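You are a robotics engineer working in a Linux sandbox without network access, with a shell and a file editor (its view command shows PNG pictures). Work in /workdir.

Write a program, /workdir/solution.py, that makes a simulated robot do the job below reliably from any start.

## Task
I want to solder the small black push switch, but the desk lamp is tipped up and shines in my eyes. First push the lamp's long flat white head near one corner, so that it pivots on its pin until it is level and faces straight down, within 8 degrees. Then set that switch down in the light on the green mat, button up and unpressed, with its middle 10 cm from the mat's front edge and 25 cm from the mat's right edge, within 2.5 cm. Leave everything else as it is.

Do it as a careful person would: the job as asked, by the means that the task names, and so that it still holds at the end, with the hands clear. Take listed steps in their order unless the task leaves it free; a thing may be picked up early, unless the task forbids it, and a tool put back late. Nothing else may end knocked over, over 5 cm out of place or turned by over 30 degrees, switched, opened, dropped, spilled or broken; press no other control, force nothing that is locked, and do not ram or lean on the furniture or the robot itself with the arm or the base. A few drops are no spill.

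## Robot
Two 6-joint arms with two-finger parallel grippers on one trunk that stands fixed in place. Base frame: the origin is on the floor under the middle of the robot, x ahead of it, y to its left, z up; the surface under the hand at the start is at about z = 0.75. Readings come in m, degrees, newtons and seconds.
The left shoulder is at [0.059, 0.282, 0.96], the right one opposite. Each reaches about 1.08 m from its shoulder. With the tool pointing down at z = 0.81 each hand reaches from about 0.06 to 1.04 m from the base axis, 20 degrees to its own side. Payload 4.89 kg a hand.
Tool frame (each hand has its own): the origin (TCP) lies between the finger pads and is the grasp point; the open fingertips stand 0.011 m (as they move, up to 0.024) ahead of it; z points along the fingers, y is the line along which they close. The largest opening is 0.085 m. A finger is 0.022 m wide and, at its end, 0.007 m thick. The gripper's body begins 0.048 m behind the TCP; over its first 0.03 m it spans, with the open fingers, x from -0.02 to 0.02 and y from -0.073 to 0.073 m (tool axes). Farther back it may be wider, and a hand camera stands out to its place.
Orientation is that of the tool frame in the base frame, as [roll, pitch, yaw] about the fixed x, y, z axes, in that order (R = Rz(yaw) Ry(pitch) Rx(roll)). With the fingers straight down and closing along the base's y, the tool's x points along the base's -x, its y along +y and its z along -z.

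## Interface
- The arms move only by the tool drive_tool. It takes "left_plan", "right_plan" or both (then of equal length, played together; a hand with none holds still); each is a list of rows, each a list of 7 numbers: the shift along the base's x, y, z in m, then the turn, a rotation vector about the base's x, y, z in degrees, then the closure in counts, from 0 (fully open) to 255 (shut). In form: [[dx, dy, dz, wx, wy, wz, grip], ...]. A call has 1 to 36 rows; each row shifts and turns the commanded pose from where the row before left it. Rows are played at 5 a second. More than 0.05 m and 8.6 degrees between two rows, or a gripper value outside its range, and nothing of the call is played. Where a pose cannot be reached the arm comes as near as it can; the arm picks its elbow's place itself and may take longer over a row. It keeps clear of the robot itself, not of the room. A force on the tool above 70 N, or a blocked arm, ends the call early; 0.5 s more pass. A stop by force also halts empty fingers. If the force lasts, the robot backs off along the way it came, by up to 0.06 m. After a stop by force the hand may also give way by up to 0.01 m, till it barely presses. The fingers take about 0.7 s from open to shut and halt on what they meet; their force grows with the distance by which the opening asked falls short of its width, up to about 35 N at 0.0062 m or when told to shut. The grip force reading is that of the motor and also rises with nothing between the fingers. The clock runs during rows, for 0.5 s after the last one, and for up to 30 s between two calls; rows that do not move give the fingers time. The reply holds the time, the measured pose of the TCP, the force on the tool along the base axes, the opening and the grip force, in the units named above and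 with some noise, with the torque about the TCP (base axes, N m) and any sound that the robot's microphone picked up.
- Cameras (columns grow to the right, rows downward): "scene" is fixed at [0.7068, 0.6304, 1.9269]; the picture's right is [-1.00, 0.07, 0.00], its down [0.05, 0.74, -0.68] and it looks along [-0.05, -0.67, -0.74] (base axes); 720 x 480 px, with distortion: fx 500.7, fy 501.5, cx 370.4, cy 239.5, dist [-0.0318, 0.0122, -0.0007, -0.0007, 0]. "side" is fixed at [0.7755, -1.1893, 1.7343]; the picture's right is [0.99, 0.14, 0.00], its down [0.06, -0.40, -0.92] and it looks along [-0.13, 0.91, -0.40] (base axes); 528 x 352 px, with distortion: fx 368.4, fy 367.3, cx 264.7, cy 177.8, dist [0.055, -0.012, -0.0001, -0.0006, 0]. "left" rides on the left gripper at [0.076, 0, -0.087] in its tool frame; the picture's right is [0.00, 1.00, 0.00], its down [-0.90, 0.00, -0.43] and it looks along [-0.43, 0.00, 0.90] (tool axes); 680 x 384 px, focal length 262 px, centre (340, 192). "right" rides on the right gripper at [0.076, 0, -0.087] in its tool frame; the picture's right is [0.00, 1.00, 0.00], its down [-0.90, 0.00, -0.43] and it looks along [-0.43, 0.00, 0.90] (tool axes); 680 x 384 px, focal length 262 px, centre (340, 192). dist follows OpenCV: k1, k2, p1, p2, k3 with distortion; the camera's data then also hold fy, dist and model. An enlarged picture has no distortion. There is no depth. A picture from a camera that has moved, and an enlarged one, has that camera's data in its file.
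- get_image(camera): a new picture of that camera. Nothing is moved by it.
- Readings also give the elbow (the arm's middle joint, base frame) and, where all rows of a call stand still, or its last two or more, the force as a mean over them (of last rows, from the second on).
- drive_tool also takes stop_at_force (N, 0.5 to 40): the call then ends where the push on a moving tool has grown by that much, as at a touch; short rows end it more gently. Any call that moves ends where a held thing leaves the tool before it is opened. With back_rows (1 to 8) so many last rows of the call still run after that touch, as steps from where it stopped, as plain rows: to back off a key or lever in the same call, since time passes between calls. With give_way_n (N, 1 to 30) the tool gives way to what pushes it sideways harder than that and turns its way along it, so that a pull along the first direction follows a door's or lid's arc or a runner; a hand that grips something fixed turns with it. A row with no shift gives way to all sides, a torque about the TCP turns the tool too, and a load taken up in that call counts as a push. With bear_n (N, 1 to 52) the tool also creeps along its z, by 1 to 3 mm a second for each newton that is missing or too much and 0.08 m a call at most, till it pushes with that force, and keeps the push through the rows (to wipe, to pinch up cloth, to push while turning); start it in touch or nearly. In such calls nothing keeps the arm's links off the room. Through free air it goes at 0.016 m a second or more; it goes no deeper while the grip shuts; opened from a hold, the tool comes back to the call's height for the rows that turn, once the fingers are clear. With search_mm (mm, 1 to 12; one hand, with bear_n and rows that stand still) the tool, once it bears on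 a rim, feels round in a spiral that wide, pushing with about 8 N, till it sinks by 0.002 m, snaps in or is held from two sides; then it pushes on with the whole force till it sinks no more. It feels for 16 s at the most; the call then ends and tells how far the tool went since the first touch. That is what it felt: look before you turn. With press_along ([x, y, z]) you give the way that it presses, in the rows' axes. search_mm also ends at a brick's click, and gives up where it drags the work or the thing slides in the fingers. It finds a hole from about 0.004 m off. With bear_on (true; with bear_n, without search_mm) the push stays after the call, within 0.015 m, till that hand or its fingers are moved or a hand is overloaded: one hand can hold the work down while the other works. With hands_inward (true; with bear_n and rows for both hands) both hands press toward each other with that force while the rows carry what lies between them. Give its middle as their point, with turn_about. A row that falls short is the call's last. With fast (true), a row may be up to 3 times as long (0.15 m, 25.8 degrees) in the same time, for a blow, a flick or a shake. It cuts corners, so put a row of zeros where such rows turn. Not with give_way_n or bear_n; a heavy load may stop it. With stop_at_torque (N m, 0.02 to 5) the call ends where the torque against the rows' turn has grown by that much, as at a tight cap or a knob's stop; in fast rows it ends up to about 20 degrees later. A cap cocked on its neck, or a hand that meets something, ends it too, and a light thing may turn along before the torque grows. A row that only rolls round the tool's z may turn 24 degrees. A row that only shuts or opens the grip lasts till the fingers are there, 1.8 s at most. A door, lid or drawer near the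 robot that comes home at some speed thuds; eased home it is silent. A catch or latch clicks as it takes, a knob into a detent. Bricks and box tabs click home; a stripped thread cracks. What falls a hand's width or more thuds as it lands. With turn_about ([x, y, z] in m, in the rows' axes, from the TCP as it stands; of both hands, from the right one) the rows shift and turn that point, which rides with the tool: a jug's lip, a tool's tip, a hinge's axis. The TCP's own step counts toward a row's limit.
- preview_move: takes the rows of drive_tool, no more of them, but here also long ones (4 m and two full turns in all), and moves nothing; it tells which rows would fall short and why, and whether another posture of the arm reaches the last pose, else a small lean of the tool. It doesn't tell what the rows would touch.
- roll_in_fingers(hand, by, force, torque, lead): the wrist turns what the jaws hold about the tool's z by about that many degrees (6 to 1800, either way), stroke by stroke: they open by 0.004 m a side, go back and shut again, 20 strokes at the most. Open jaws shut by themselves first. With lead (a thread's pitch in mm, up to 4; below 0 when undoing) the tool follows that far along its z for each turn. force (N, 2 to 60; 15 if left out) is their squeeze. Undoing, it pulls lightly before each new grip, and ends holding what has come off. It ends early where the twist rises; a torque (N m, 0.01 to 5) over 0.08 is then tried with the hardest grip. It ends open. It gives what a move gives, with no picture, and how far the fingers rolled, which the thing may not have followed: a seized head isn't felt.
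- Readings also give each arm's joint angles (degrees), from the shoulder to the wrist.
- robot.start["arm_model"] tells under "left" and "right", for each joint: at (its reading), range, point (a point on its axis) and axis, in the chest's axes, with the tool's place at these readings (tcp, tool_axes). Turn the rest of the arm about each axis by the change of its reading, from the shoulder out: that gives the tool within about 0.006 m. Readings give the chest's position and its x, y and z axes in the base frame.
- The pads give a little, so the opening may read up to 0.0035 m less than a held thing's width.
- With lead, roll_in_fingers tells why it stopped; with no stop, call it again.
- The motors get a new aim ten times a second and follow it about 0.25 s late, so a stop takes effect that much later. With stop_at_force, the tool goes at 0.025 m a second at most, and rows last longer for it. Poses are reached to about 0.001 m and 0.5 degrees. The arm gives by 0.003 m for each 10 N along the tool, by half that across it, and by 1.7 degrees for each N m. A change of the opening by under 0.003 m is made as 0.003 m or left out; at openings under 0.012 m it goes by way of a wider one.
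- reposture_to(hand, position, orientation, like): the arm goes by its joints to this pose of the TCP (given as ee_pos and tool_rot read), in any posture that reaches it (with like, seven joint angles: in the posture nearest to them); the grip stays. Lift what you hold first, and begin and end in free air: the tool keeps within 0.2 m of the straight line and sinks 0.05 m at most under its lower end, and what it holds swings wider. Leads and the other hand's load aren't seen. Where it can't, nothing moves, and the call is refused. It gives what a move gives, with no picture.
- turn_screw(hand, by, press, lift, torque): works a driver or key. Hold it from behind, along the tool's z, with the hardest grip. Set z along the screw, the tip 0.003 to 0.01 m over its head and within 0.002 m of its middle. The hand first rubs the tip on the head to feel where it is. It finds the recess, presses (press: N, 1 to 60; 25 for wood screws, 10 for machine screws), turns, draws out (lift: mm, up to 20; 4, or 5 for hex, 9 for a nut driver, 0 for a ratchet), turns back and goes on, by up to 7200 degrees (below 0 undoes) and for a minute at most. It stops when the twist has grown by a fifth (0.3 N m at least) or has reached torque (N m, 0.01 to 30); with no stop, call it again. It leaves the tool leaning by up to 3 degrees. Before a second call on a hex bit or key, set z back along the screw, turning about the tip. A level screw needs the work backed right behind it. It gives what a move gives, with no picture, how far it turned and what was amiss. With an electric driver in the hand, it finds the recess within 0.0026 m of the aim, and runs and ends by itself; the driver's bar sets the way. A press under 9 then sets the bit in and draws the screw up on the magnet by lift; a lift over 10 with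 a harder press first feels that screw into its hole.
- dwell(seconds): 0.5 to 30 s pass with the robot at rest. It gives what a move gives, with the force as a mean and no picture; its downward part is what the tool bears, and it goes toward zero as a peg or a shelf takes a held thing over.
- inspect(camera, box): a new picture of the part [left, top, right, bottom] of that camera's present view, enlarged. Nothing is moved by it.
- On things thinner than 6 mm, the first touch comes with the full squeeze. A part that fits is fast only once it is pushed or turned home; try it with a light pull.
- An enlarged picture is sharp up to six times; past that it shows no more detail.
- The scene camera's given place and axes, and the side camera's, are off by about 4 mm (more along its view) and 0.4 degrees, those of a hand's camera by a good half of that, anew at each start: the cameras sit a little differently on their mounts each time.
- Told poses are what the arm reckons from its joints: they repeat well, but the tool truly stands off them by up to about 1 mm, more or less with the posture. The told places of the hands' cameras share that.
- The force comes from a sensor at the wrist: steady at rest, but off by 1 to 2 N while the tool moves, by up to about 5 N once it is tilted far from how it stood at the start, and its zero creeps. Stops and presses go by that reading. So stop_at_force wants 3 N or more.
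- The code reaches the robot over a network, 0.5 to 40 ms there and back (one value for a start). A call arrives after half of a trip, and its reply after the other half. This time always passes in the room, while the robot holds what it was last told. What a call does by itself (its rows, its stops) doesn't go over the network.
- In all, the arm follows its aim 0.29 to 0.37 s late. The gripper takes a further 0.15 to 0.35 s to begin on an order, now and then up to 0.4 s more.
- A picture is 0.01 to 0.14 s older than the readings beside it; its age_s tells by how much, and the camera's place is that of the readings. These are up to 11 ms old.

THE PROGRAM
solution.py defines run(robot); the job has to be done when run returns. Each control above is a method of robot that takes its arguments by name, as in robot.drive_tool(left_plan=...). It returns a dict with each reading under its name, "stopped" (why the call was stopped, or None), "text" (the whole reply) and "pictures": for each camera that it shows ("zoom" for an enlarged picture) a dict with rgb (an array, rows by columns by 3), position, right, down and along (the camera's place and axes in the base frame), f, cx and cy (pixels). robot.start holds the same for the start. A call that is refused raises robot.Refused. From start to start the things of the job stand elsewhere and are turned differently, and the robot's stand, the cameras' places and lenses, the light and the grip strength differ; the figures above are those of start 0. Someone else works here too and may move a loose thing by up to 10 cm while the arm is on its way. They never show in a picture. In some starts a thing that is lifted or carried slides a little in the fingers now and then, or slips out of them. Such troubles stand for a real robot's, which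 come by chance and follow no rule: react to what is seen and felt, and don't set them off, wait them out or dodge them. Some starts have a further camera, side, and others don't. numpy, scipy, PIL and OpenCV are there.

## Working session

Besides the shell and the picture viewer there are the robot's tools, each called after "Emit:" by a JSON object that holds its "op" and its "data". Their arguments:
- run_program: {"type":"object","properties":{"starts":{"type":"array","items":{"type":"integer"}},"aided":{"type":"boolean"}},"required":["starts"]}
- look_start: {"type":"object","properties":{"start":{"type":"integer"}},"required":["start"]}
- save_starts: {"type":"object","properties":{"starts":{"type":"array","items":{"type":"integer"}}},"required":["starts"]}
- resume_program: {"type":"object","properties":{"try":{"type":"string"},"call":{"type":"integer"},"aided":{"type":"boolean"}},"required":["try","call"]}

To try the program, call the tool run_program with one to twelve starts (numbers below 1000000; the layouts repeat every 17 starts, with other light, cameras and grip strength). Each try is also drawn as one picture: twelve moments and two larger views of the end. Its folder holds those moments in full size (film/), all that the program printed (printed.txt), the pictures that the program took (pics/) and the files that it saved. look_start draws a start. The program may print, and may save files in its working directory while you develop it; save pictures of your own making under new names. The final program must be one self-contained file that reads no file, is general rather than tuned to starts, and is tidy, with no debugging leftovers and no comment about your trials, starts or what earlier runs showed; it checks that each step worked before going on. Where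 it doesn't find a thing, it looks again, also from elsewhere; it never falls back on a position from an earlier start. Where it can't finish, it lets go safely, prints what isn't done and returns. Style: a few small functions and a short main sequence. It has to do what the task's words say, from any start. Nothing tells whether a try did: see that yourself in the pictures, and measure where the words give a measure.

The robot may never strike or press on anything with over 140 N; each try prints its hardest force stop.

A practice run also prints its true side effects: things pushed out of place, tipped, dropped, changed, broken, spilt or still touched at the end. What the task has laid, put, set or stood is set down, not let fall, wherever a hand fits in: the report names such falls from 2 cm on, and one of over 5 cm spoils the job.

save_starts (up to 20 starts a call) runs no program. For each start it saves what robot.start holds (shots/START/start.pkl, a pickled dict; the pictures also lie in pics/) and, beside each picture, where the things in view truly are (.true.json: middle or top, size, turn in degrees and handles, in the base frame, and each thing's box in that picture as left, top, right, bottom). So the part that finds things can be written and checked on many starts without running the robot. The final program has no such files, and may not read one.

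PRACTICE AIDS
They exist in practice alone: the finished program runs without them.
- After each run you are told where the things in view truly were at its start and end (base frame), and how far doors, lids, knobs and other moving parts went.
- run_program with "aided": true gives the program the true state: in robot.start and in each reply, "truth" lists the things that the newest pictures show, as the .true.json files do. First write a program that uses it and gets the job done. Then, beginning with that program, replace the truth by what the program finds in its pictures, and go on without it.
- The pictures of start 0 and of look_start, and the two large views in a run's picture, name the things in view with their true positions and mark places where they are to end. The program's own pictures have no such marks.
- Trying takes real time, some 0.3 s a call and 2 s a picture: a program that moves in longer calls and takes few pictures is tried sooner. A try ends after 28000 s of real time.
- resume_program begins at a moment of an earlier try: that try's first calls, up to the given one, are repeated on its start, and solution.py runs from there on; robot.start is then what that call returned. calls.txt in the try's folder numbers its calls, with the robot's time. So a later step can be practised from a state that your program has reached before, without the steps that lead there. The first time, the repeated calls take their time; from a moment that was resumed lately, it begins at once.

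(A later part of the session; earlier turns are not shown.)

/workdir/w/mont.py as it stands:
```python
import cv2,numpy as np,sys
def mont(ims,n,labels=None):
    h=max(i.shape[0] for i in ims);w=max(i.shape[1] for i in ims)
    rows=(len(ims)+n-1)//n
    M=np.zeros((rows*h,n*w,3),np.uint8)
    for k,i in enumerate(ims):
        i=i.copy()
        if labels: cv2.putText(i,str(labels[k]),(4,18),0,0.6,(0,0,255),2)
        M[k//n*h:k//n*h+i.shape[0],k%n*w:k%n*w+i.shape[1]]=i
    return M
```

Emit:
{"op": "run_program", "data": {"starts": [712,713,714,715,716,717,720,721,722,723,724,741], "aided": false}}

```text
start 712: the program ran to its end; ended at 72 s after 51 calls; force stops 0; side effects: none; picture: runs/064_start712/film.png
truly, at the start (base frame, m): lamp head middle [0.811, 0.105, 1.337], turned to -38.0 degrees (shut -40.0, open 40.0); push switch middle [0.801, -0.063, 0.756], turned -109.0 degrees; craft mat top [0.691, 0.0, 0.753], turned -90.0 degrees
truly, at the end (base frame, m): lamp head middle [0.81, 0.105, 1.337], turned to -4.1 degrees (shut -40.0, open 40.0); push switch middle [0.641, -0.054, 0.756], turned -115.0 degrees; craft mat top [0.691, 0.0, 0.753], turned -90.0 degrees
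truly, parts that move: lamp head turns from -40 (shut) to 40 (open) degrees: -38 at the start, -38 to -4.1 on the way, -4.1 at the end; glue gun trigger slides from 0 (shut) to 10 (open) mm: -0 at the start, -0 to -0 on the way, -0 at the end; push switch button slides from 0 (shut) to 2 (open) mm: -0 at the start, -0 to -0 on the way, -0 at the end
lamp head level within 1.3 degrees
switch set down 2 mm from its spot

start 713: the program ran to its end; ended at 70 s after 51 calls; force stops 0; side effects: none; picture: runs/064_start713/film.png
truly, at the start (base frame, m): lamp head middle [0.811, 0.105, 1.337], turned to -38.0 degrees (shut -40.0, open 40.0); push switch middle [0.801, -0.063, 0.756], turned -109.0 degrees; craft mat top [0.691, 0.0, 0.753], turned -90.0 degrees
truly, at the end (base frame, m): lamp head middle [0.81, 0.105, 1.337], turned to 0.0 degrees (shut -40.0, open 40.0); push switch middle [0.641, -0.049, 0.756], turned -115.0 degrees; craft mat top [0.691, 0.0, 0.753], turned -90.0 degrees
truly, parts that move: lamp head turns from -40 (shut) to 40 (open) degrees: -38 at the start, -38 to 0 on the way, 0 at the end; glue gun trigger slides from 0 (shut) to 10 (open) mm: -0 at the start, -0 to -0 on the way, -0 at the end; push switch button slides from 0 (shut) to 2 (open) mm: -0 at the start, -0 to -0 on the way, -0 at the end
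lamp head level within 1.9 degrees
switch set down 1 mm from its spot

start 714: the program ran to its end; ended at 106 s after 73 calls; force stops 0; side effects: none; picture: runs/064_start714/film.png
truly, at the start (base frame, m): lamp head middle [0.811, 0.105, 1.337], turned to -38.0 degrees (shut -40.0, open 40.0); push switch middle [0.78, -0.064, 0.756], turned -97.0 degrees; craft mat top [0.691, 0.0, 0.753], turned -90.0 degrees
truly, at the end (base frame, m): lamp head middle [0.81, 0.105, 1.337], turned to -0.5 degrees (shut -40.0, open 40.0); push switch middle [0.64, -0.051, 0.756], turned -95.0 degrees; craft mat top [0.691, 0.0, 0.753], turned -90.0 degrees
truly, parts that move: lamp head turns from -40 (shut) to 40 (open) degrees: -38 at the start, -38 to -0.5 on the way, -0.5 at the end; glue gun trigger slides from 0 (shut) to 10 (open) mm: -0 at the start, -0 to -0 on the way, -0 at the end; push switch button slides from 0 (shut) to 2 (open) mm: -0 at the start, -0 to -0 on the way, -0 at the end
lamp head level within 0.7 degrees
switch set down 2 mm from its spot

start 715: the program ran to its end; ended at 72 s after 51 calls; force stops 0; side effects: none; picture: runs/064_start715/film.png
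truly, at the start (base frame, m): lamp head middle [0.811, 0.055, 1.337], turned to -38.0 degrees (shut -40.0, open 40.0); push switch middle [0.782, -0.119, 0.756], turned 146.0 degrees; craft mat top [0.691, -0.05, 0.753], turned -90.0 degrees
truly, at the end (base frame, m): lamp head middle [0.81, 0.055, 1.337], turned to -1.5 degrees (shut -40.0, open 40.0); push switch middle [0.64, -0.098, 0.756], turned 144.0 degrees; craft mat top [0.691, -0.05, 0.753], turned -90.0 degrees
truly, parts that move: lamp head turns from -40 (shut) to 40 (open) degrees: -38 at the start, -38 to -1.5 on the way, -1.5 at the end; glue gun trigger slides from 0 (shut) to 10 (open) mm: -0 at the start, -0 to -0 on the way, -0 at the end; push switch button slides from 0 (shut) to 2 (open) mm: -0 at the start, -0 to -0 on the way, -0 at the end
lamp head level within 0.7 degrees
switch set down 2 mm from its spot

start 716: the program ran to its end; ended at 111 s after 78 calls; force stops 0; side effects: none; picture: runs/064_start716/film.png
truly, at the start (base frame, m): lamp head middle [0.811, 0.055, 1.337], turned to -38.0 degrees (shut -40.0, open 40.0); push switch middle [0.782, -0.118, 0.756], turned 170.0 degrees; craft mat top [0.691, -0.05, 0.753], turned -90.0 degrees
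truly, at the end (base frame, m): lamp head middle [0.81, 0.055, 1.337], turned to -1.3 degrees (shut -40.0, open 40.0); push switch middle [0.643, -0.102, 0.756], turned 167.0 degrees; craft mat top [0.691, -0.05, 0.753], turned -90.0 degrees
truly, parts that move: lamp head turns from -40 (shut) to 40 (open) degrees: -38 at the start, -38 to -1.3 on the way, -1.3 at the end; glue gun trigger slides from 0 (shut) to 10 (open) mm: -0 at the start, -0 to -0 on the way, -0 at the end; push switch button slides from 0 (shut) to 2 (open) mm: -0 at the start, -0 to -0 on the way, -0 at the end
lamp head level within 2.5 degrees
switch set down 2 mm from its spot

start 717: the program ran to its end; ended at 77 s after 51 calls; force stops 0; side effects: none; picture: runs/064_start717/film.png
truly, at the start (base frame, m): lamp head middle [0.911, 0.055, 1.337], turned to -38.0 degrees (shut -40.0, open 40.0); push switch middle [0.901, -0.113, 0.756], turned -109.0 degrees; craft mat top [0.791, -0.05, 0.753], turned -90.0 degrees
truly, at the end (base frame, m): lamp head middle [0.91, 0.055, 1.337], turned to -0.2 degrees (shut -40.0, open 40.0); push switch middle [0.738, -0.099, 0.756], turned -111.0 degrees; craft mat top [0.791, -0.05, 0.753], turned -90.0 degrees
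truly, parts that move: lamp head turns from -40 (shut) to 40 (open) degrees: -38 at the start, -38 to -0.2 on the way, -0.2 at the end; glue gun trigger slides from 0 (shut) to 10 (open) mm: -0 at the start, -0 to -0 on the way, -0 at the end; push switch button slides from 0 (shut) to 2 (open) mm: -0 at the start, -0 to -0 on the way, -0 at the end
lamp head level within 2.5 degrees
switch set down 2 mm from its spot

start 720: the program ran to its end; ended at 93 s after 73 calls; force stops 0; side effects: none; picture: runs/064_start720/film.png
truly, at the start (base frame, m): lamp head middle [0.811, 0.155, 1.337], turned to -38.0 degrees (shut -40.0, open 40.0); push switch middle [0.775, -0.002, 0.757], turned -98.0 degrees; craft mat top [0.691, 0.05, 0.753], turned -90.0 degrees
truly, at the end (base frame, m): lamp head middle [0.81, 0.155, 1.337], turned to 0.2 degrees (shut -40.0, open 40.0); push switch middle [0.64, -0.002, 0.756], turned -102.0 degrees; craft mat top [0.691, 0.05, 0.753], turned -90.0 degrees
truly, parts that move: lamp head turns from -40 (shut) to 40 (open) degrees: -38 at the start, -38 to 0.2 on the way, 0.2 at the end; glue gun trigger slides from 0 (shut) to 10 (open) mm: -0 at the start, -0 to -0 on the way, -0 at the end; push switch button slides from 0 (shut) to 2 (open) mm: -0 at the start, -0 to -0 on the way, -0 at the end
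lamp head level within 1.3 degrees
switch set down 2 mm from its spot

start 721: the program ran to its end; ended at 74 s after 51 calls; force stops 0; side effects: none; picture: runs/064_start721/film.png
truly, at the start (base frame, m): lamp head middle [0.911, 0.155, 1.337], turned to -38.0 degrees (shut -40.0, open 40.0); push switch middle [0.88, -0.011, 0.757], turned 163.0 degrees; craft mat top [0.791, 0.05, 0.753], turned -90.0 degrees
truly, at the end (base frame, m): lamp head middle [0.91, 0.155, 1.337], turned to -2.8 degrees (shut -40.0, open 40.0); push switch middle [0.739, -0.003, 0.756], turned 167.0 degrees; craft mat top [0.791, 0.05, 0.753], turned -90.0 degrees
truly, parts that move: lamp head turns from -40 (shut) to 40 (open) degrees: -38 at the start, -38 to -2.8 on the way, -2.8 at the end; glue gun trigger slides from 0 (shut) to 10 (open) mm: -0 at the start, -0 to -0 on the way, -0 at the end; push switch button slides from 0 (shut) to 2 (open) mm: -0 at the start, -0 to -0 on the way, -0 at the end
lamp head level within 1.7 degrees
switch set down 3 mm from its spot

start 722: the program ran to its end; ended at 83 s after 60 calls; force stops 0; side effects: none; picture: runs/064_start722/film.png
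truly, at the start (base frame, m): lamp head middle [0.811, 0.155, 1.337], turned to -38.0 degrees (shut -40.0, open 40.0); push switch middle [0.782, -0.02, 0.756], turned 105.0 degrees; craft mat top [0.691, 0.05, 0.753], turned -90.0 degrees
truly, at the end (base frame, m): lamp head middle [0.81, 0.155, 1.337], turned to 0.9 degrees (shut -40.0, open 40.0); push switch middle [0.64, -0.004, 0.756], turned 102.0 degrees; craft mat top [0.691, 0.05, 0.753], turned -90.0 degrees
truly, parts that move: lamp head turns from -40 (shut) to 40 (open) degrees: -38 at the start, -38 to 0.9 on the way, 0.9 at the end; glue gun trigger slides from 0 (shut) to 10 (open) mm: -0 at the start, -0 to -0 on the way, -0 at the end; push switch button slides from 0 (shut) to 2 (open) mm: -0 at the start, -0 to -0 on the way, -0 at the end
lamp head level within 0.5 degrees
switch set down 1 mm from its spot

start 723: the program ran to its end; ended at 93 s after 73 calls; force stops 0; side effects: none; picture: runs/064_start723/film.png
truly, at the start (base frame, m): lamp head middle [0.861, 0.055, 1.337], turned to -38.0 degrees (shut -40.0, open 40.0); push switch middle [0.832, -0.122, 0.756], turned 147.0 degrees; craft mat top [0.741, -0.05, 0.753], turned -90.0 degrees
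truly, at the end (base frame, m): lamp head middle [0.86, 0.055, 1.337], turned to -1.4 degrees (shut -40.0, open 40.0); push switch middle [0.691, -0.101, 0.756], turned 145.0 degrees; craft mat top [0.741, -0.05, 0.753], turned -90.0 degrees
truly, parts that move: lamp head turns from -40 (shut) to 40 (open) degrees: -38 at the start, -38 to -1.4 on the way, -1.4 at the end; glue gun trigger slides from 0 (shut) to 10 (open) mm: -0 at the start, -0 to -0 on the way, -0 at the end; push switch button slides from 0 (shut) to 2 (open) mm: -0 at the start, -0 to -0 on the way, -0 at the end
lamp head level within 0.7 degrees
switch set down 1 mm from its spot

start 724: the program ran to its end; ended at 85 s after 60 calls; force stops 0; side effects: none; picture: runs/064_start724/film.png
truly, at the start (base frame, m): lamp head middle [0.811, 0.105, 1.337], turned to -38.0 degrees (shut -40.0, open 40.0); push switch middle [0.798, -0.069, 0.756], turned 171.0 degrees; craft mat top [0.691, 0.0, 0.753], turned -90.0 degrees
truly, at the end (base frame, m): lamp head middle [0.81, 0.105, 1.337], turned to 0.7 degrees (shut -40.0, open 40.0); push switch middle [0.642, -0.05, 0.756], turned 169.0 degrees; craft mat top [0.691, 0.0, 0.753], turned -90.0 degrees
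truly, parts that move: lamp head turns from -40 (shut) to 40 (open) degrees: -38 at the start, -38 to 0.7 on the way, 0.7 at the end; glue gun trigger slides from 0 (shut) to 10 (open) mm: -0 at the start, -0 to -0 on the way, -0 at the end; push switch button slides from 0 (shut) to 2 (open) mm: -0 at the start, -0 to -0 on the way, -0 at the end
lamp head level within 0.5 degrees
switch set down 2 mm from its spot

start 741: the program ran to its end; ended at 68 s after 51 calls; force stops 0; side effects: none; picture: runs/064_start741/film.png
truly, at the start (base frame, m): lamp head middle [0.811, 0.105, 1.337], turned to -38.0 degrees (shut -40.0, open 40.0); push switch middle [0.798, -0.069, 0.756], turned 171.0 degrees; craft mat top [0.691, 0.0, 0.753], turned -90.0 degrees
truly, at the end (base frame, m): lamp head middle [0.81, 0.105, 1.337], turned to -2.5 degrees (shut -40.0, open 40.0); push switch middle [0.639, -0.044, 0.756], turned 171.0 degrees; craft mat top [0.691, 0.0, 0.753], turned -90.0 degrees
truly, parts that move: lamp head turns from -40 (shut) to 40 (open) degrees: -38 at the start, -38 to -2.5 on the way, -2.5 at the end; glue gun trigger slides from 0 (shut) to 10 (open) mm: -0 at the start, -0 to -0 on the way, -0 at the end; push switch button slides from 0 (shut) to 2 (open) mm: -0 at the start, -0 to -0 on the way, -0 at the end
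lamp head level within 1.3 degrees
switch set down 2 mm from its spot
```

```bash
cd /workdir && md5sum solution.py w/final_candidate.py && wc -l solution.py && ls runs | tail -30 && cat w/zooms.py
```

```text
2420907eb8dc074461c56b8e0b38a5ee  solution.py
2420907eb8dc074461c56b8e0b38a5ee  w/final_candidate.py
594 solution.py
058_start615
058_start619
059_start520
060_start520
061_start520
062_start520
063_start700
063_start701
063_start702
063_start703
063_start704
063_start705
063_start706
063_start707
063_start708
063_start709
063_start710
063_start711
064_start712
064_start713
064_start714
064_start715
064_start716
064_start717
064_start720
064_start721
064_start722
064_start723
064_start724
064_start741
import cv2,glob,sys
sys.path.insert(0,'w')
from mont import mont
ims=[];lab=[]
n=int(sys.argv[1]); w=int(sys.argv[2])
for r in sys.argv[3:]:
    for f in sorted(glob.glob(f'runs/{r}/pics/*zoom.png')):
        i=cv2.imread(f)
        i=i[:,100:580]
        ims.append(cv2.resize(i,(w,w*384//480),interpolation=cv2.INTER_AREA));lab.append(f[-12:-9])
cv2.imwrite('w/m.png',mont(ims,n,lab))
```

```bash
cd /workdir && cat solution.py
```

```text
"""Level the desk lamp's head with a fingertip, then set the push switch on its spot on the mat."""
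from collections import namedtuple
from itertools import product

import cv2
import numpy as np
from scipy import ndimage
from scipy.optimize import least_squares
from scipy.spatial.transform import Rotation

UP = np.array([0.0, 0.0, 1.0])
FROM_FRONT, FROM_RIGHT = 0.10, 0.25

# The hand, in m, degrees and grip counts.
FINGERS_DOWN = Rotation.from_euler("y", 180, degrees=True)
OPEN, PAST_ENDS, ON_ENDS, AJAR, SHUT = 0, 125, 167, 205, 255
TIP_AHEAD, TIP_HALF_WIDTH = 0.024, 0.011
TIP_OUTLINE = np.array([0.009, 0.0, TIP_AHEAD])
CAMERA_IN_TOOL = np.array([0.076, 0.0, -0.087])
REACH_CENTRE = np.array([0.06, -0.42])
WRIST_RANGE = 170

# Sizes of the things, in m.
DESK_Z, MAT_DEPTH, MAT_WIDTH = 0.753, 0.45, 0.60
HEAD_WIDTH, HEAD_THICK, HEAD_ROUND = 0.070, 0.019, 0.005
BODY_LENGTH, BODY_WIDTH, BODY_HEIGHT, BODY_CHAMFER = 0.018, 0.0125, 0.006, 0.0032
BUTTON_RADIUS, BUTTON_TOP = 0.0028, 0.0123
TAB_END, TAB_WIDTH, TAB_HEIGHT = 0.0157, 0.005, 0.0023
TIPPED_ROLL = 97  # degrees; stands for lying on the long side (90) and for leaning on the button (119)

# How they are handled, in m.
LEVER = 0.024  # from the head's pin to where it is pushed
GRIP_HEIGHT, CARRY_HEIGHT = 0.0078, 0.014
RELEASE_HEIGHT = BUTTON_TOP - GRIP_HEIGHT  # no lower, so that a switch that has slid down is not pressed

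# The top view in which the switch is matched: cell size in m, cells across, least scores.
CELL, FIELD = 0.0003, 231
MATCH_UPRIGHT, MATCH_TIPPED = 0.55, 0.48

Mat = namedtuple("Mat", "corner back left depth width")
Head = namedtuple("Head", "end along back tilt")
Switch = namedtuple("Switch", "place yaw tipped")


class Unfinished(Exception):
    """A step could not be done."""


# ---------------------------------------------------------------- the hand and its camera

def unit(v):
    return v / np.linalg.norm(v, axis=-1, keepdims=True)


def turn(axis, degrees):
    return Rotation.from_rotvec(np.multiply(axis, degrees), degrees=True)


def heading(v):
    return np.degrees(np.arctan2(v[1], v[0]))


def tool(yaw=0.0, pitch=0.0):
    """Fingers down, raised by pitch toward the direction yaw."""
    return turn(UP, yaw) * turn([0, -1, 0], pitch) * FINGERS_DOWN


class Hand:
    """One arm, with the pose that it was last told."""

    def __init__(self, robot, side):
        self.robot, self.side, self.reply, self.grip = robot, side, robot.start, OPEN
        self.home = self.read("ee_pos")
        self.camera_error = np.zeros(3)
        self.take_measured_pose()

    def read(self, name):
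        return np.array(self.reply[f"{self.side}_{name}"])

    def take_measured_pose(self):
        self.pos = self.read("ee_pos")
        self.rot = Rotation.from_euler("xyz", self.read("tool_rot"), degrees=True)

    def move(self, *points, rot=None, step=0.04, **options):
        """Go through the points; False if the arm was stopped or fell short."""
        rows = []
        for point in points:
            shift = point - self.pos
            spin = np.zeros(3) if rot is None else (rot * self.rot.inv()).as_rotvec(degrees=True)
            n = int(np.ceil(max(np.linalg.norm(shift) / step, np.linalg.norm(spin) / 7.5, 1)))
            rows += [[*(shift / n).tolist(), *(spin / n).tolist(), self.grip]] * n
            self.pos, self.rot = np.array(point), self.rot if rot is None else rot
        for i in range(0, len(rows), 36):
            self.reply = self.robot.drive_tool(**{f"{self.side}_plan": rows[i:i + 36]}, **options)
            if self.reply["stopped"]:
                break
        arrived = not self.reply["stopped"] and np.linalg.norm(self.read("ee_pos") - self.pos) < 0.008
        if not arrived:
            self.take_measured_pose()
        return arrived

    def go(self, *points, **how):
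        if not self.move(*points, **how):
            raise Unfinished(f"the {self.side} hand did not get to {np.round(points[-1], 3)}")

    def set_grip(self, grip):
        self.grip = grip
        self.move(self.pos)

    def trued(self, pic):
        return {**pic, "position": pic["position"] - self.rot.apply(self.camera_error)}

    def picture(self):
        return self.trued(self.robot.get_image(camera=self.side)["pictures"][self.side])

    def look_from(self, eye, rot):
        self.go(eye - rot.apply(CAMERA_IN_TOOL), rot=rot)
        return self.picture()

    def enlarge(self, pic, point, size):
        """An enlarged picture of what lies within size of the point in pic, the present view."""
        half = max(32, size * pic["f"] / ((point - pic["position"]) @ pic["along"]))
        limit = np.array(pic["rgb"].shape[1::-1])
        middle = np.clip(project(pic, point), half, limit - half)
        box = [int(v) for v in (*(middle - half), *(middle + half))]
        return self.trued(self.robot.inspect(camera=self.side, box=box)["pictures"]["zoom"])


def rays(pic, pixels):
    u, v = (np.reshape(pixels, (-1, 2)) + 0.5 - [pic["cx"], pic["cy"]]).T / pic["f"]
    return unit(pic["along"] + np.outer(u, pic["right"]) + np.outer(v, pic["down"]))


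def project(pic, points):
    d = points - pic["position"]
    flat = np.stack([d @ pic["right"], d @ pic["down"]], -1) / np.maximum(d @ pic["along"], 1e-3)[..., None]
    return flat * pic["f"] + [pic["cx"] - 0.5, pic["cy"] - 0.5]


def on_plane(pic, pixels, z):
    d = rays(pic, pixels)
    return pic["position"] + d * (z - pic["position"][2]) / d[:, 2:]


def top_view(pic, corner, across, down, shape):
    """The picture resampled on a level grid, and which of its cells the picture shows."""
    rows, cols = np.indices(shape)[..., None]
    pixels = project(pic, corner + cols * across + rows * down).astype(np.float32)
    seen = ((pixels > 0) & (pixels < np.subtract(pic["rgb"].shape[1::-1], 1))).all(-1)
    return cv2.remap(pic["rgb"], pixels, None, cv2.INTER_LINEAR).astype(np.float32), seen


# ---------------------------------------------------------------- the mat

def is_green(rgb):
    r, g, b = np.moveaxis(rgb.astype(np.float32), -1, 0)
    return (g > 1.45 * r + 8) & (g > 0.95 * b)


def fit_mat(pics):
    """The rectangle round the largest green patch of each picture, or None."""
    outline = []
    for pic in pics:
        green = cv2.morphologyEx(np.uint8(is_green(pic["rgb"])), cv2.MORPH_CLOSE, np.ones((5, 5)))
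        green = cv2.morphologyEx(green, cv2.MORPH_OPEN, np.ones((5, 5)))
        patches = cv2.findContours(green, cv2.RETR_EXTERNAL, cv2.CHAIN_APPROX_NONE)[0]
        patch = max(patches, key=cv2.contourArea, default=None)
        if patch is not None and cv2.contourArea(patch) > 4000:
            outline.append(on_plane(pic, patch, DESK_Z))
    if not outline:
        return None
    outline = np.vstack(outline)
    angle = (cv2.minAreaRect(np.float32(outline[:, :2]))[2] + 45) % 90 - 45
    axes = turn(UP, angle).as_matrix()
    low, high = np.percentile(outline @ axes, [3, 97], axis=0)
    mat = Mat(axes @ low, axes[:, 0], axes[:, 1], *(high - low)[:2])
    return mat if abs(mat.depth - MAT_DEPTH) < 0.03 and abs(mat.width - MAT_WIDTH) < 0.03 else None


def on_mat(mat, from_front, from_right, height=0.0):
    return mat.corner + from_front * mat.back + from_right * mat.left + height * UP


def find_mat(hand):
    pics = [hand.robot.start["pictures"][side] for side in ("left", "right")]
    for y in (-0.3, -0.1, 0.05):
        if fit_mat(pics):
            break
        pics = pics[-1:] + [hand.look_from(np.array([0.42, y, 1.35]), tool(pitch=15))]
    mat = fit_mat(pics)
    if not mat:
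        raise Unfinished("the mat was not found")
    return mat


# ---------------------------------------------------------------- the lamp

def head_blob(rgb, slope):
    """The long, free-standing shape before the smooth blue wall, or None."""
    blue = np.log((rgb[..., 2] + 4) / (rgb[..., 0] + 4))
    thing = (slope > 0.08) | (blue < np.median(blue) - 0.15)
    thing = ndimage.binary_fill_holes(ndimage.binary_closing(thing, np.ones((3, 7))))
    thing = cv2.morphologyEx(np.uint8(thing), cv2.MORPH_OPEN, np.ones((7, 45)))
    _, labels, stats, _ = cv2.connectedComponentsWithStats(thing)
    height, width = thing.shape
    slabs = [(w, i) for i, (x, y, w, h, area) in enumerate(stats)
             if w > max(110, 2.5 * h) and area > 0.6 * w * h and min(x, y, width - x - w, height - y - h) > 8]
    return labels == max(slabs)[1] if slabs else None


def edge_plane(pic, rise, cols, rows, outward):
    """Outward normal of the plane through the camera and the outermost sharp edge near these pixels."""
    edge = []
    for col, row in zip(cols, rows):
        g = rise[row - outward * np.arange(-3, 7), col]
        k = next((k for k in range(1, 9) if g[k] > max(0.08, g[k + 1]) and g[k] >= g[k - 1]), None)
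        if k:
            peak = k + 0.5 * (g[k + 1] - g[k - 1]) / (2 * g[k] - g[k - 1] - g[k + 1])
            edge.append([col, row - outward * (peak - 3)])
    if len(edge) < len(cols) / 2:
        edge = np.c_[cols, rows]
    du, dv, u, v = cv2.fitLine(np.float32(edge), cv2.DIST_L1, 0, 0.01, 0.01).ravel()
    normal = unit(np.cross(*rays(pic, [[u - 50 * du, v - 50 * dv], [u + 50 * du, v + 50 * dv]])))
    return normal * np.sign(normal @ pic["down"]) * outward


def head_outline(pic):
    """The camera's place, the planes that touch the head's long edges and the ray to its free end."""
    rgb = cv2.GaussianBlur(pic["rgb"].astype(np.float32), (0, 0), 0.8)
    rise, run = (np.linalg.norm(g, axis=2) / np.median(rgb) for g in np.gradient(rgb, axis=(0, 1)))
    blob = head_blob(rgb, np.hypot(rise, run))
    if blob is None:
        return None
    span = np.flatnonzero(blob.any(0))
    cols = span[len(span) // 5:-len(span) // 4]
    rise = cv2.blur(rise, (7, 1))
    planes = [edge_plane(pic, rise, cols, blob[:, cols].argmax(0), -1),
              edge_plane(pic, rise, cols, len(blob) - 1 - blob[::-1, cols].argmax(0), 1)]
    return pic["position"], planes, rays(pic, [span[0] + 2, np.flatnonzero(blob[:, span[0] + 2]).mean()])[0]


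def fit_head(outlines):
    """The rounded slab that fits between the outlines' planes (tilt > 0: front edge up), or None."""
    eyes, planes, ends = (np.array(part) for part in zip(*outlines))
    normals = planes.reshape(-1, 3)
    along = np.append(np.linalg.svd(normals[:, :2])[2][-1], 0)
    along *= np.sign(along[1])
    back = np.cross(along, UP)

    def middle(q):
        return q[0] * back + q[1] * UP + (eyes[0] @ along) * along

    def gaps(q):
        faces = turn(along, q[2]).apply([back, UP])
        bulge = np.abs(normals @ faces.T) @ (np.array([HEAD_WIDTH, HEAD_THICK]) / 2 - HEAD_ROUND) + HEAD_ROUND
        return 1000 * (((middle(q) - eyes.repeat(2, 0)) * normals).sum(1) + bulge)

    fits = [least_squares(gaps, [0.8, 1.3, tilt], x_scale=[1e-3, 1e-3, 1]) for tilt in (-30, 0, 30, 50)]
    best = min(fits, key=lambda fit: fit.cost)
    axis_point = middle(best.x)
    reach = np.linalg.norm(np.cross(axis_point - eyes, along), axis=1) / np.linalg.norm(np.cross(ends, along), axis=1)
    end_at = (eyes + reach[:, None] * ends - axis_point) @ along
    if np.abs(best.fun).max() > 1.5 or np.ptp(end_at) > 0.012:
        return None
    return Head(axis_point + end_at.mean() * along, along, back, best.x[2])


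def find_head(hand, mat):
    """Look at the lamp's head from above and from below, and from other places if that fails."""
    hand.grip = OPEN
    y = on_mat(mat, mat.depth / 2, mat.width / 2)[1]
    for aside, high, low in ((0.0, 1.47, 1.13), (-0.05, 1.44, 1.16), (0.03, 1.45, 1.10), (-0.02, 1.48, 1.15)):
        outlines = [head_outline(hand.look_from(np.array([0.44, y + aside, high]), tool(pitch=58))),
                    head_outline(hand.look_from(np.array([0.52, y + aside, low]), tool(pitch=110)))]
        head = all(outlines) and fit_head(outlines)
        if head:
            return head
    raise Unfinished("the lamp's head was not found")


def push_head(hand, head, sink):
    """Press the raised corner at the head's free end down along its arc, to sink (m) below level."""
    rot = tool(heading(head.back) + 20, 68)
    pin = head.end + 0.022 * head.along - 0.002 * UP - rot.apply([TIP_HALF_WIDTH, 0, TIP_AHEAD])
    spot = -np.sign(head.tilt) * LEVER * head.back + (HEAD_THICK / 2 + 0.002) * UP
    arc = [pin + turn(head.along, tilt).apply(spot) for tilt in np.linspace(head.tilt, 0, 5)]
    above = arc[0] + 0.025 * UP
    clear = pin - 0.11 * head.back + 0.06 * UP
    hand.grip = SHUT
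    hand.go(clear, rot=rot)
    hand.go(above, step=0.025)
    hand.move(*(point - sink * UP for point in arc), step=0.002, stop_at_force=25)
    hand.go(hand.pos + 0.035 * UP, step=0.01)
    hand.go(clear)


def level_lamp(hand, mat):
    """Push short of level first; the tilt that is left tells how much deeper the next push has to go."""
    head, sink = find_head(hand, mat), -0.003
    for _ in range(6):
        if abs(head.tilt) < 2.5:
            break
        side = np.sign(head.tilt)
        push_head(hand, head, sink)
        head = find_head(hand, mat)
        sink = min(sink + 0.9 * LEVER * np.radians(side * head.tilt), 0.012)
    if abs(head.tilt) > 6:
        raise Unfinished(f"the lamp's head is still tilted by {head.tilt:.0f} degrees")
    print(f"lamp head level within {abs(head.tilt):.1f} degrees")


# ---------------------------------------------------------------- seeing the switch

def colourless(rgb, least_red=0.6):
    """1 on black, grey and white, 0 on the mat, in shade too."""
    r, g, b = np.moveaxis(rgb + 10, -1, 0)
    return np.clip((r / g - least_red) / 0.2, 0, 1) * (r < 1.3 * g) * (b > 0.65 * np.maximum(r, g))


def brightness(rgb):
    """0 up to the mat's own brightness, 1 on what is much lighter."""
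    return np.clip((rgb.mean(-1) / (np.median(rgb[..., 1]) + 1) - 0.8) / 0.4, 0, 1)


def surroundings(pic, place):
    """The top view round a place on the mat, at the height of the switch's tabs."""
    corner = place + [-CELL * (FIELD // 2), -CELL * (FIELD // 2), TAB_HEIGHT]
    return top_view(pic, corner, np.array([CELL, 0, 0]), np.array([0, CELL, 0]), (FIELD, FIELD))[0]


def switch_parts(roll):
    """Corner points of the two tabs, the body and the button, rolled about the long axis y toward x."""
    a, b, c = BODY_LENGTH / 2, BODY_WIDTH / 2, BODY_CHAMFER
    tabs = [[(s * TAB_WIDTH / 2, t * y, TAB_HEIGHT) for y in (a, TAB_END) for s in (1, -1)] for t in (1, -1)]
    body = [(s * x, t * y, z) for s in (1, -1) for t in (1, -1)
            for x, y in ((b - c, a), (b, a - c)) for z in (0, BODY_HEIGHT)]
    button = [(BUTTON_RADIUS * np.cos(t), BUTTON_RADIUS * np.sin(t), z)
              for t in np.arange(12) * np.pi / 6 for z in (BODY_HEIGHT, BUTTON_TOP)]
    parts = [turn([0, 1, 0], roll).apply(part - BODY_HEIGHT / 2 * UP) for part in (*tabs, body, button)]
    return [part - parts[2][:, 2].min() * UP for part in parts]


def draw_switch(pic, switch, size):
    """How the switch would show in the top view round it: 1 on its tabs, 2 on its black parts."""
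    sight = switch.place - pic["position"]
    drawing = np.zeros((size, size), np.uint8)
    for part, label in zip(switch_parts(TIPPED_ROLL * switch.tipped), (1, 1, 2, 2)):
        points = turn(UP, switch.yaw).apply(part)
        flat = points[:, :2] - np.outer(points[:, 2] - TAB_HEIGHT, sight[:2] / sight[2])
        cv2.fillConvexPoly(drawing, cv2.convexHull(np.int32(16 * (flat / CELL + size // 2))), label, shift=4)
    return drawing


def match_switch(pic, near, tipped=False):
    """The switch within 15 mm of near, where its drawing agrees best with the picture, or None."""
    rgb, size, found = surroundings(pic, near), 131, []
    plain = colourless(rgb, 0.36) if tipped else colourless(rgb)  # tipped, its broad faces mirror the green mat
    plain = cv2.medianBlur(np.float32(plain), 5)
    shown = np.float32(np.dstack([plain, plain * brightness(rgb)]))
    for yaw in range(0, 360 if tipped else 180, 4):
        drawing = draw_switch(pic, Switch(near, yaw, tipped), size)
        grown = cv2.dilate(drawing, cv2.getStructuringElement(cv2.MORPH_ELLIPSE, (17, 17)))
        tabs, black, rim = (part / part.sum() for part in (drawing == 1, drawing == 2, (grown > 0) & (drawing == 0)))
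        weights = np.float32(np.dstack([0.6 * black + 0.2 * tabs - 0.7 * rim, 0.2 * tabs - 0.5 * black]))
        _, score, _, at = cv2.minMaxLoc(cv2.matchTemplate(shown, weights, cv2.TM_CCORR))
        found.append((score, yaw, at))
    score, yaw, at = max(found)
    place = near + CELL * np.append(np.add(at, size // 2 - FIELD // 2), 0)
    return Switch(place, yaw, tipped) if score > (MATCH_TIPPED if tipped else MATCH_UPRIGHT) else None


def dark_spots(pic, mat):
    """Places on the mat where the picture shows something black of about the switch's size."""
    cell = 0.001
    rgb, seen = top_view(pic, on_mat(mat, 0, 0, TAB_HEIGHT), cell * mat.left, cell * mat.back,
                         (int(mat.depth / cell), int(mat.width / cell)))
    dark = np.ones(seen.shape, np.float32)
    dark[seen] = colourless(rgb[seen]) * (1 - brightness(rgb[seen]))
    spot = cv2.blur(dark, (11, 11)) - cv2.blur(dark, (35, 35), borderType=cv2.BORDER_REPLICATE)
    peaks = np.argwhere((spot == ndimage.maximum_filter(spot, 25)) & (spot > 0.25) & seen)
    return [on_mat(mat, *(cell * peak)) for peak in sorted(peaks, key=lambda peak: -spot[tuple(peak)])[:4]]


def find_switch(hand, mat):
    """Look the mat over from one place after another, for the switch standing and then for it on its side."""
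    hand.grip = OPEN
    views = (0.05, 0.25, 15), (0.0, 0.30, 0), (0.1, 0.15, 20), (0.1, 0.36, 20)
    for tipped, (from_front, from_right, pitch) in product((False, True), views):
        pic = hand.look_from(on_mat(mat, from_front, from_right, 0.28), tool(heading(mat.back), pitch))
        for spot in dark_spots(pic, mat):
            switch = match_switch(hand.enlarge(pic, spot, 0.035), spot, tipped)
            if switch:
                return switch
    raise Unfinished("the switch was not found")


def still_there(pic, switch):
    """True if the switch still hides the mat where it was seen."""
    black = draw_switch(pic, switch, FIELD) == 2
    return is_green(surroundings(pic, switch.place))[black].mean() < 0.5


def way_out(pic, switch):
    """A short level shift that draws the switch away from a white lead that curls up beside or over it."""
    rgb = surroundings(pic, switch.place)
    gap = CELL * ndimage.distance_transform_edt(draw_switch(pic, switch, FIELD) == 0)
    lead = (colourless(rgb) * brightness(rgb) > 0.6) & (gap > 0.0015)
    away = np.exp(-gap[lead] / 0.004) @ unit(FIELD // 2 - np.argwhere(lead)[:, ::-1])
    return 0.02 * np.append(away, 0) / max(np.linalg.norm(away), 8)


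# ---------------------------------------------------------------- moving the switch

def is_bare(pic, spot):
    """True if nothing wider than the printed lines lies on the mat within 18 mm of the spot."""
    return not ndimage.minimum_filter(~is_green(surroundings(pic, spot)), 15)[55:-55, 55:-55].any()


def true_up_camera(hand, pic):
    """Learn the camera's offset on its mount from where the shut fingertips show before the mat."""
    tip = hand.read("ee_pos") + hand.rot.apply(TIP_OUTLINE)
    zoom = hand.enlarge(pic, tip, 0.018)
    solid = cv2.morphologyEx(np.uint8(~is_green(cv2.blur(zoom["rgb"], (3, 3)))), cv2.MORPH_OPEN, np.ones((21, 21)))
    labels = cv2.connectedComponents(solid)[1]
    fingers = labels == np.bincount(labels[-1], solid[-1]).argmax()
    top = np.argmax(fingers.sum(1) > 0.006 * zoom["f"] / np.linalg.norm(tip - zoom["position"]))
    ray = rays(zoom, [np.nonzero(fingers[top + 3:top + 13])[1].mean(), top])[0]
    error = zoom["position"] + ray * ((tip - zoom["position"]) @ ray) - tip
    if np.linalg.norm(error) < 0.01:
        hand.camera_error += hand.rot.inv().apply(error)


def feel_mat(hand, mat):
    """The mat with its height as the shut fingertips feel it at a bare spot."""
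    hand.grip = SHUT
    for from_front, from_right in ((0.10, 0.25), (0.05, 0.30), (0.16, 0.20), (0.16, 0.12)):
        spot = on_mat(mat, from_front, from_right)
        hand.go(spot + 0.09 * UP, rot=tool())
        pic = hand.picture()
        if is_bare(pic, spot):
            true_up_camera(hand, pic)
            hand.go(spot + (TIP_AHEAD + 0.012) * UP, step=0.02)
            hand.move(spot + (TIP_AHEAD - 0.012) * UP, step=0.001, stop_at_force=4)
            touched, height = hand.reply["stopped"], hand.pos[2] - TIP_AHEAD
            hand.go(spot + 0.09 * UP)
            if touched:
                return mat._replace(corner=np.append(mat.corner[:2], height))
    raise Unfinished("the mat could not be felt at a bare spot")


def grip_pose(place, aside=np.zeros(3)):
    """The TCP's place and turn for holding the button: the pads set off toward aside; far out the hand leans."""
    out = np.append(place[:2] - REACH_CENTRE, 0)
    lean = np.interp(np.linalg.norm(out), [0.90, 1.02, 1.06], [0, 26, 37])
    toward_edge = np.interp(lean, [0, 5, 25], [np.clip(2 * aside @ unit(out), -0.007, 0.007), 0.007, 0.0085])
    rot = tool(heading(out), lean)
    return place + GRIP_HEIGHT * UP - rot.apply([toward_edge, 0, TIP_AHEAD]), rot


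def holds_button(hand):
    return 0.003 < hand.read("gripper_width") <= 0.008


def grip_button(hand, switch, aside):
    """Pinch the button from the sides, above the body and the leads; True if it is between the fingers."""
    tcp, rot = grip_pose(switch.place, aside)
    hand.set_grip(AJAR)
    hand.go(tcp + 0.009 * UP, rot=rot, step=0.015)
    if not still_there(hand.enlarge(hand.picture(), switch.place, 0.02), switch):
        return False
    hand.move(tcp, step=0.003, stop_at_force=4)
    hand.set_grip(SHUT)
    for _ in range(3):
        if hand.read("gripper_width") > 0.008:  # caught the body, which a lead may prop up
            hand.set_grip(AJAR)
            hand.go(hand.pos + 0.001 * UP)
            hand.set_grip(SHUT)
    return holds_button(hand)


def carry(hand, aside, shift):
    """Draw the switch aside, carry it low by shift and lower it; True if it stayed in the fingers."""
    start = hand.pos
    if hand.move(start + 0.002 * UP, start + aside + CARRY_HEIGHT * UP, step=0.003) and holds_button(hand):
        hand.move(start + shift + CARRY_HEIGHT * UP, step=0.012)
    if holds_button(hand):
        hand.move(np.append(hand.pos[:2], start[2] + RELEASE_HEIGHT), step=0.002, stop_at_force=3)
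    return holds_button(hand)


def let_go(hand, grip):
    hand.set_grip(grip)
    hand.move(hand.pos + 0.04 * UP, step=0.015)


def ends_pose(place, rot, lean):
    """The TCP's place and turn for holding the switch by its ends, the fingers' lowest edge just off the mat."""
    rot = rot * turn([0, 1, 0], lean)
    height = 0.001 + TIP_HALF_WIDTH * abs(np.sin(np.radians(lean)))
    return place + height * UP - rot.apply([0, 0, TIP_AHEAD]), rot


def stand_up(hand, switch):
    """Take a tipped switch by its ends and roll it past its balance, low over the mat."""
    ahead = hand.read("joint angles")[0]  # the yaw at which the wrist is in the middle of its range
    spin = np.clip((switch.yaw - ahead) % 360 - 180, -WRIST_RANGE, WRIST_RANGE)
    halfway, facing, sideways = (tool(ahead + angle) for angle in (spin / 2, spin, np.copysign(100, spin)))
    hand.move(hand.pos, rot=tool(ahead))
    hand.move(hand.pos, rot=halfway)
    for lean in (-22, 0):
        tcp, rot = ends_pose(switch.place, facing, lean)
        if hand.move(tcp + 0.025 * UP, rot=rot):
            break
    else:
        raise Unfinished("the switch has tipped over out of reach")
    hand.move(tcp, step=0.003, stop_at_force=4)
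    hand.set_grip(ON_ENDS)
    rolled_tcp, rolled = ends_pose(switch.place, sideways, 52)
    if hand.move(tcp + CARRY_HEIGHT * UP, step=0.003) and hand.move(rolled_tcp + CARRY_HEIGHT * UP, rot=rolled):
        hand.move(rolled_tcp, step=0.002, stop_at_force=3)
    let_go(hand, PAST_ENDS)
    hand.move(hand.pos + 0.02 * UP, rot=halfway)


def look_closely(hand, place, all_round):
    """A picture from just above the place, and the switch in it or None.

    Leaning on its button it looks upright from one side, so one view of it tipped settles the matter.
    Upside down it looks upright from all sides, but its tabs are high, so opposite views place it apart.
    """
    tcp, rot = grip_pose(place)
    hand.grip, places = PAST_ENDS, []
    for spin in (88, -88, 0) if all_round else (0,):
        hand.go(tcp + 0.045 * UP, rot=rot * turn(UP, spin))
        pic = hand.enlarge(hand.picture(), place, 0.035)
        switch = match_switch(pic, place) or match_switch(pic, place, tipped=True)
        if not switch or switch.tipped:
            return pic, switch if switch and np.linalg.norm(switch.place - place) < 0.01 else None
        places.append(switch.place)
    if all_round and 0.0045 < (places[1] - places[0]) @ rot.apply([0, 1, 0]) < 0.013:
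        switch = Switch((places[0] + places[1]) / 2, switch.yaw, tipped=True)
    return pic, switch


def move_switch(hand, place, goal, may_have_tipped):
    """Take the switch from about this place to the goal, or stand it up; True if it was set down button up."""
    pic, switch = look_closely(hand, place, all_round=may_have_tipped)
    if switch and switch.tipped:
        stand_up(hand, switch)
    if not switch or switch.tipped:
        return False
    aside = way_out(pic, switch)
    set_down = grip_button(hand, switch, aside) and carry(hand, aside, goal - switch.place)
    let_go(hand, AJAR)
    return set_down


def place_switch(hand, seen_mat):
    """Move the switch until it has been set down and is seen on its spot."""
    for attempt in range(12):
        if attempt % 3 == 0:
            mat = feel_mat(hand, seen_mat)
            switch = find_switch(hand, mat)
        goal = on_mat(mat, FROM_FRONT, FROM_RIGHT)
        set_down = move_switch(hand, switch.place, goal, may_have_tipped=attempt > 0)
        switch = find_switch(hand, mat)
        off = np.linalg.norm(switch.place - goal)
        if set_down and not switch.tipped and off < 0.012:
            print(f"switch set down {1000 * off:.0f} mm from its spot")
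            return
    raise Unfinished("the switch kept slipping or moving away")


# ---------------------------------------------------------------- the job

def withdraw(hand):
    """Back off along the fingers and toward the robot, then go home with the hand open."""
    hand.move(hand.pos - hand.rot.apply([0, 0, 0.05]))
    hand.grip = OPEN
    hand.move(np.array([hand.home[0], hand.pos[1], max(hand.pos[2], 0.95)]))
    hand.move(hand.home, rot=tool())


def run(robot):
    hand = Hand(robot, "right")
    left_to_do = "the lamp is not level and the switch is not placed"
    try:
        mat = find_mat(hand)
        level_lamp(hand, mat)
        left_to_do = "the switch is not placed"
        place_switch(hand, mat)
    except (Unfinished, robot.Refused) as why:
        print(f"Not done: {left_to_do}: {why}")
    withdraw(hand)
```

```bash
cd /workdir && for r in runs/063_* runs/064_*; do echo "$r calls=$(wc -l < $r/calls.txt) :: $(tr '\n' '|' < $r/printed.txt)"; done; ls runs/063_start700; head -80 runs/063_start707/calls.txt | cut -c1-220
```

```text
runs/063_start700 calls=132 :: lamp head level within 0.1 degrees|switch set down 3 mm from its spot|
runs/063_start701 calls=60 :: lamp head level within 2.4 degrees|switch set down 2 mm from its spot|
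runs/063_start702 calls=51 :: lamp head level within 2.3 degrees|switch set down 2 mm from its spot|
runs/063_start703 calls=61 :: lamp head level within 2.2 degrees|switch set down 1 mm from its spot|
runs/063_start704 calls=51 :: lamp head level within 1.4 degrees|switch set down 1 mm from its spot|
runs/063_start705 calls=60 :: lamp head level within 0.8 degrees|switch set down 4 mm from its spot|
runs/063_start706 calls=51 :: lamp head level within 0.4 degrees|switch set down 1 mm from its spot|
runs/063_start707 calls=73 :: lamp head level within 0.5 degrees|switch set down 2 mm from its spot|
runs/063_start708 calls=60 :: lamp head level within 0.5 degrees|switch set down 0 mm from its spot|
runs/063_start709 calls=51 :: lamp head level within 1.4 degrees|switch set down 1 mm from its spot|
runs/063_start710 calls=51 :: lamp head level within 1.6 degrees|switch set down 2 mm from its spot|
runs/063_start711 calls=60 :: lamp head level within 1.5 degrees|switch set down 1 mm from its spot|
runs/064_start712 calls=51 :: lamp head level within 1.3 degrees|switch set down 2 mm from its spot|
runs/064_start713 calls=51 :: lamp head level within 1.9 degrees|switch set down 1 mm from its spot|
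runs/064_start714 calls=73 :: lamp head level within 0.7 degrees|switch set down 2 mm from its spot|
runs/064_start715 calls=51 :: lamp head level within 0.7 degrees|switch set down 2 mm from its spot|
runs/064_start716 calls=78 :: lamp head level within 2.5 degrees|switch set down 2 mm from its spot|
runs/064_start717 calls=51 :: lamp head level within 2.5 degrees|switch set down 2 mm from its spot|
runs/064_start720 calls=73 :: lamp head level within 1.3 degrees|switch set down 2 mm from its spot|
runs/064_start721 calls=51 :: lamp head level within 1.7 degrees|switch set down 3 mm from its spot|
runs/064_start722 calls=60 :: lamp head level within 0.5 degrees|switch set down 1 mm from its spot|
runs/064_start723 calls=73 :: lamp head level within 0.7 degrees|switch set down 1 mm from its spot|
runs/064_start724 calls=60 :: lamp head level within 0.5 degrees|switch set down 2 mm from its spot|
runs/064_start741 calls=51 :: lamp head level within 1.3 degrees|switch set down 2 mm from its spot|
calls.txt
film
film.png
pics
printed.txt
solution.py
1 2.7 s drive_tool
2 2.7 s get_image
3 4.8 s drive_tool
4 4.8 s get_image
5 6.8 s drive_tool
6 8.2 s drive_tool
7 13.6 s drive_tool
8 15.0 s drive_tool
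9 16.2 s drive_tool
10 17.6 s drive_tool
11 17.6 s get_image
12 19.8 s drive_tool
13 19.8 s get_image
14 21.8 s drive_tool
15 23.2 s drive_tool
16 27.2 s drive_tool
17 28.6 s drive_tool
18 29.8 s drive_tool
19 31.3 s drive_tool
20 31.3 s get_image
21 33.3 s drive_tool
22 33.4 s get_image
23 37.0 s drive_tool
24 37.0 s get_image
25 37.0 s inspect
26 38.2 s drive_tool
27 41.7 s drive_tool
28 42.6 s drive_tool
29 44.0 s drive_tool
30 44.1 s get_image
31 44.1 s inspect
32 45.9 s drive_tool
33 45.9 s get_image
34 45.9 s inspect
35 47.5 s drive_tool
36 48.7 s drive_tool
37 48.7 s get_image
38 48.7 s inspect
39 50.1 s drive_tool
40 51.5 s drive_tool
41 53.9 s drive_tool
42 56.0 s drive_tool
43 57.2 s drive_tool
44 58.4 s drive_tool
45 59.8 s drive_tool
46 59.8 s get_image
47 59.9 s inspect
48 62.6 s drive_tool
49 62.6 s get_image
50 62.6 s inspect
51 68.2 s drive_tool
52 68.2 s get_image
53 68.2 s inspect
54 71.4 s drive_tool
55 71.4 s get_image
56 71.4 s inspect
57 73.4 s drive_tool
58 74.6 s drive_tool
59 74.6 s get_image
60 74.6 s inspect
61 76.0 s drive_tool
62 77.4 s drive_tool
63 79.8 s drive_tool
64 82.2 s drive_tool
65 83.8 s drive_tool
66 85.0 s drive_tool
67 86.2 s drive_tool
68 87.8 s drive_tool
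69 87.8 s get_image
70 87.9 s inspect
71 89.0 s drive_tool
72 90.6 s drive_tool
73 92.8 s drive_tool
```

```bash
cd /workdir && python3 w/zooms.py 6 260 063_start700 && ls runs/064_start741
```

```text
calls.txt
film
film.png
pics
printed.txt
solution.py
```

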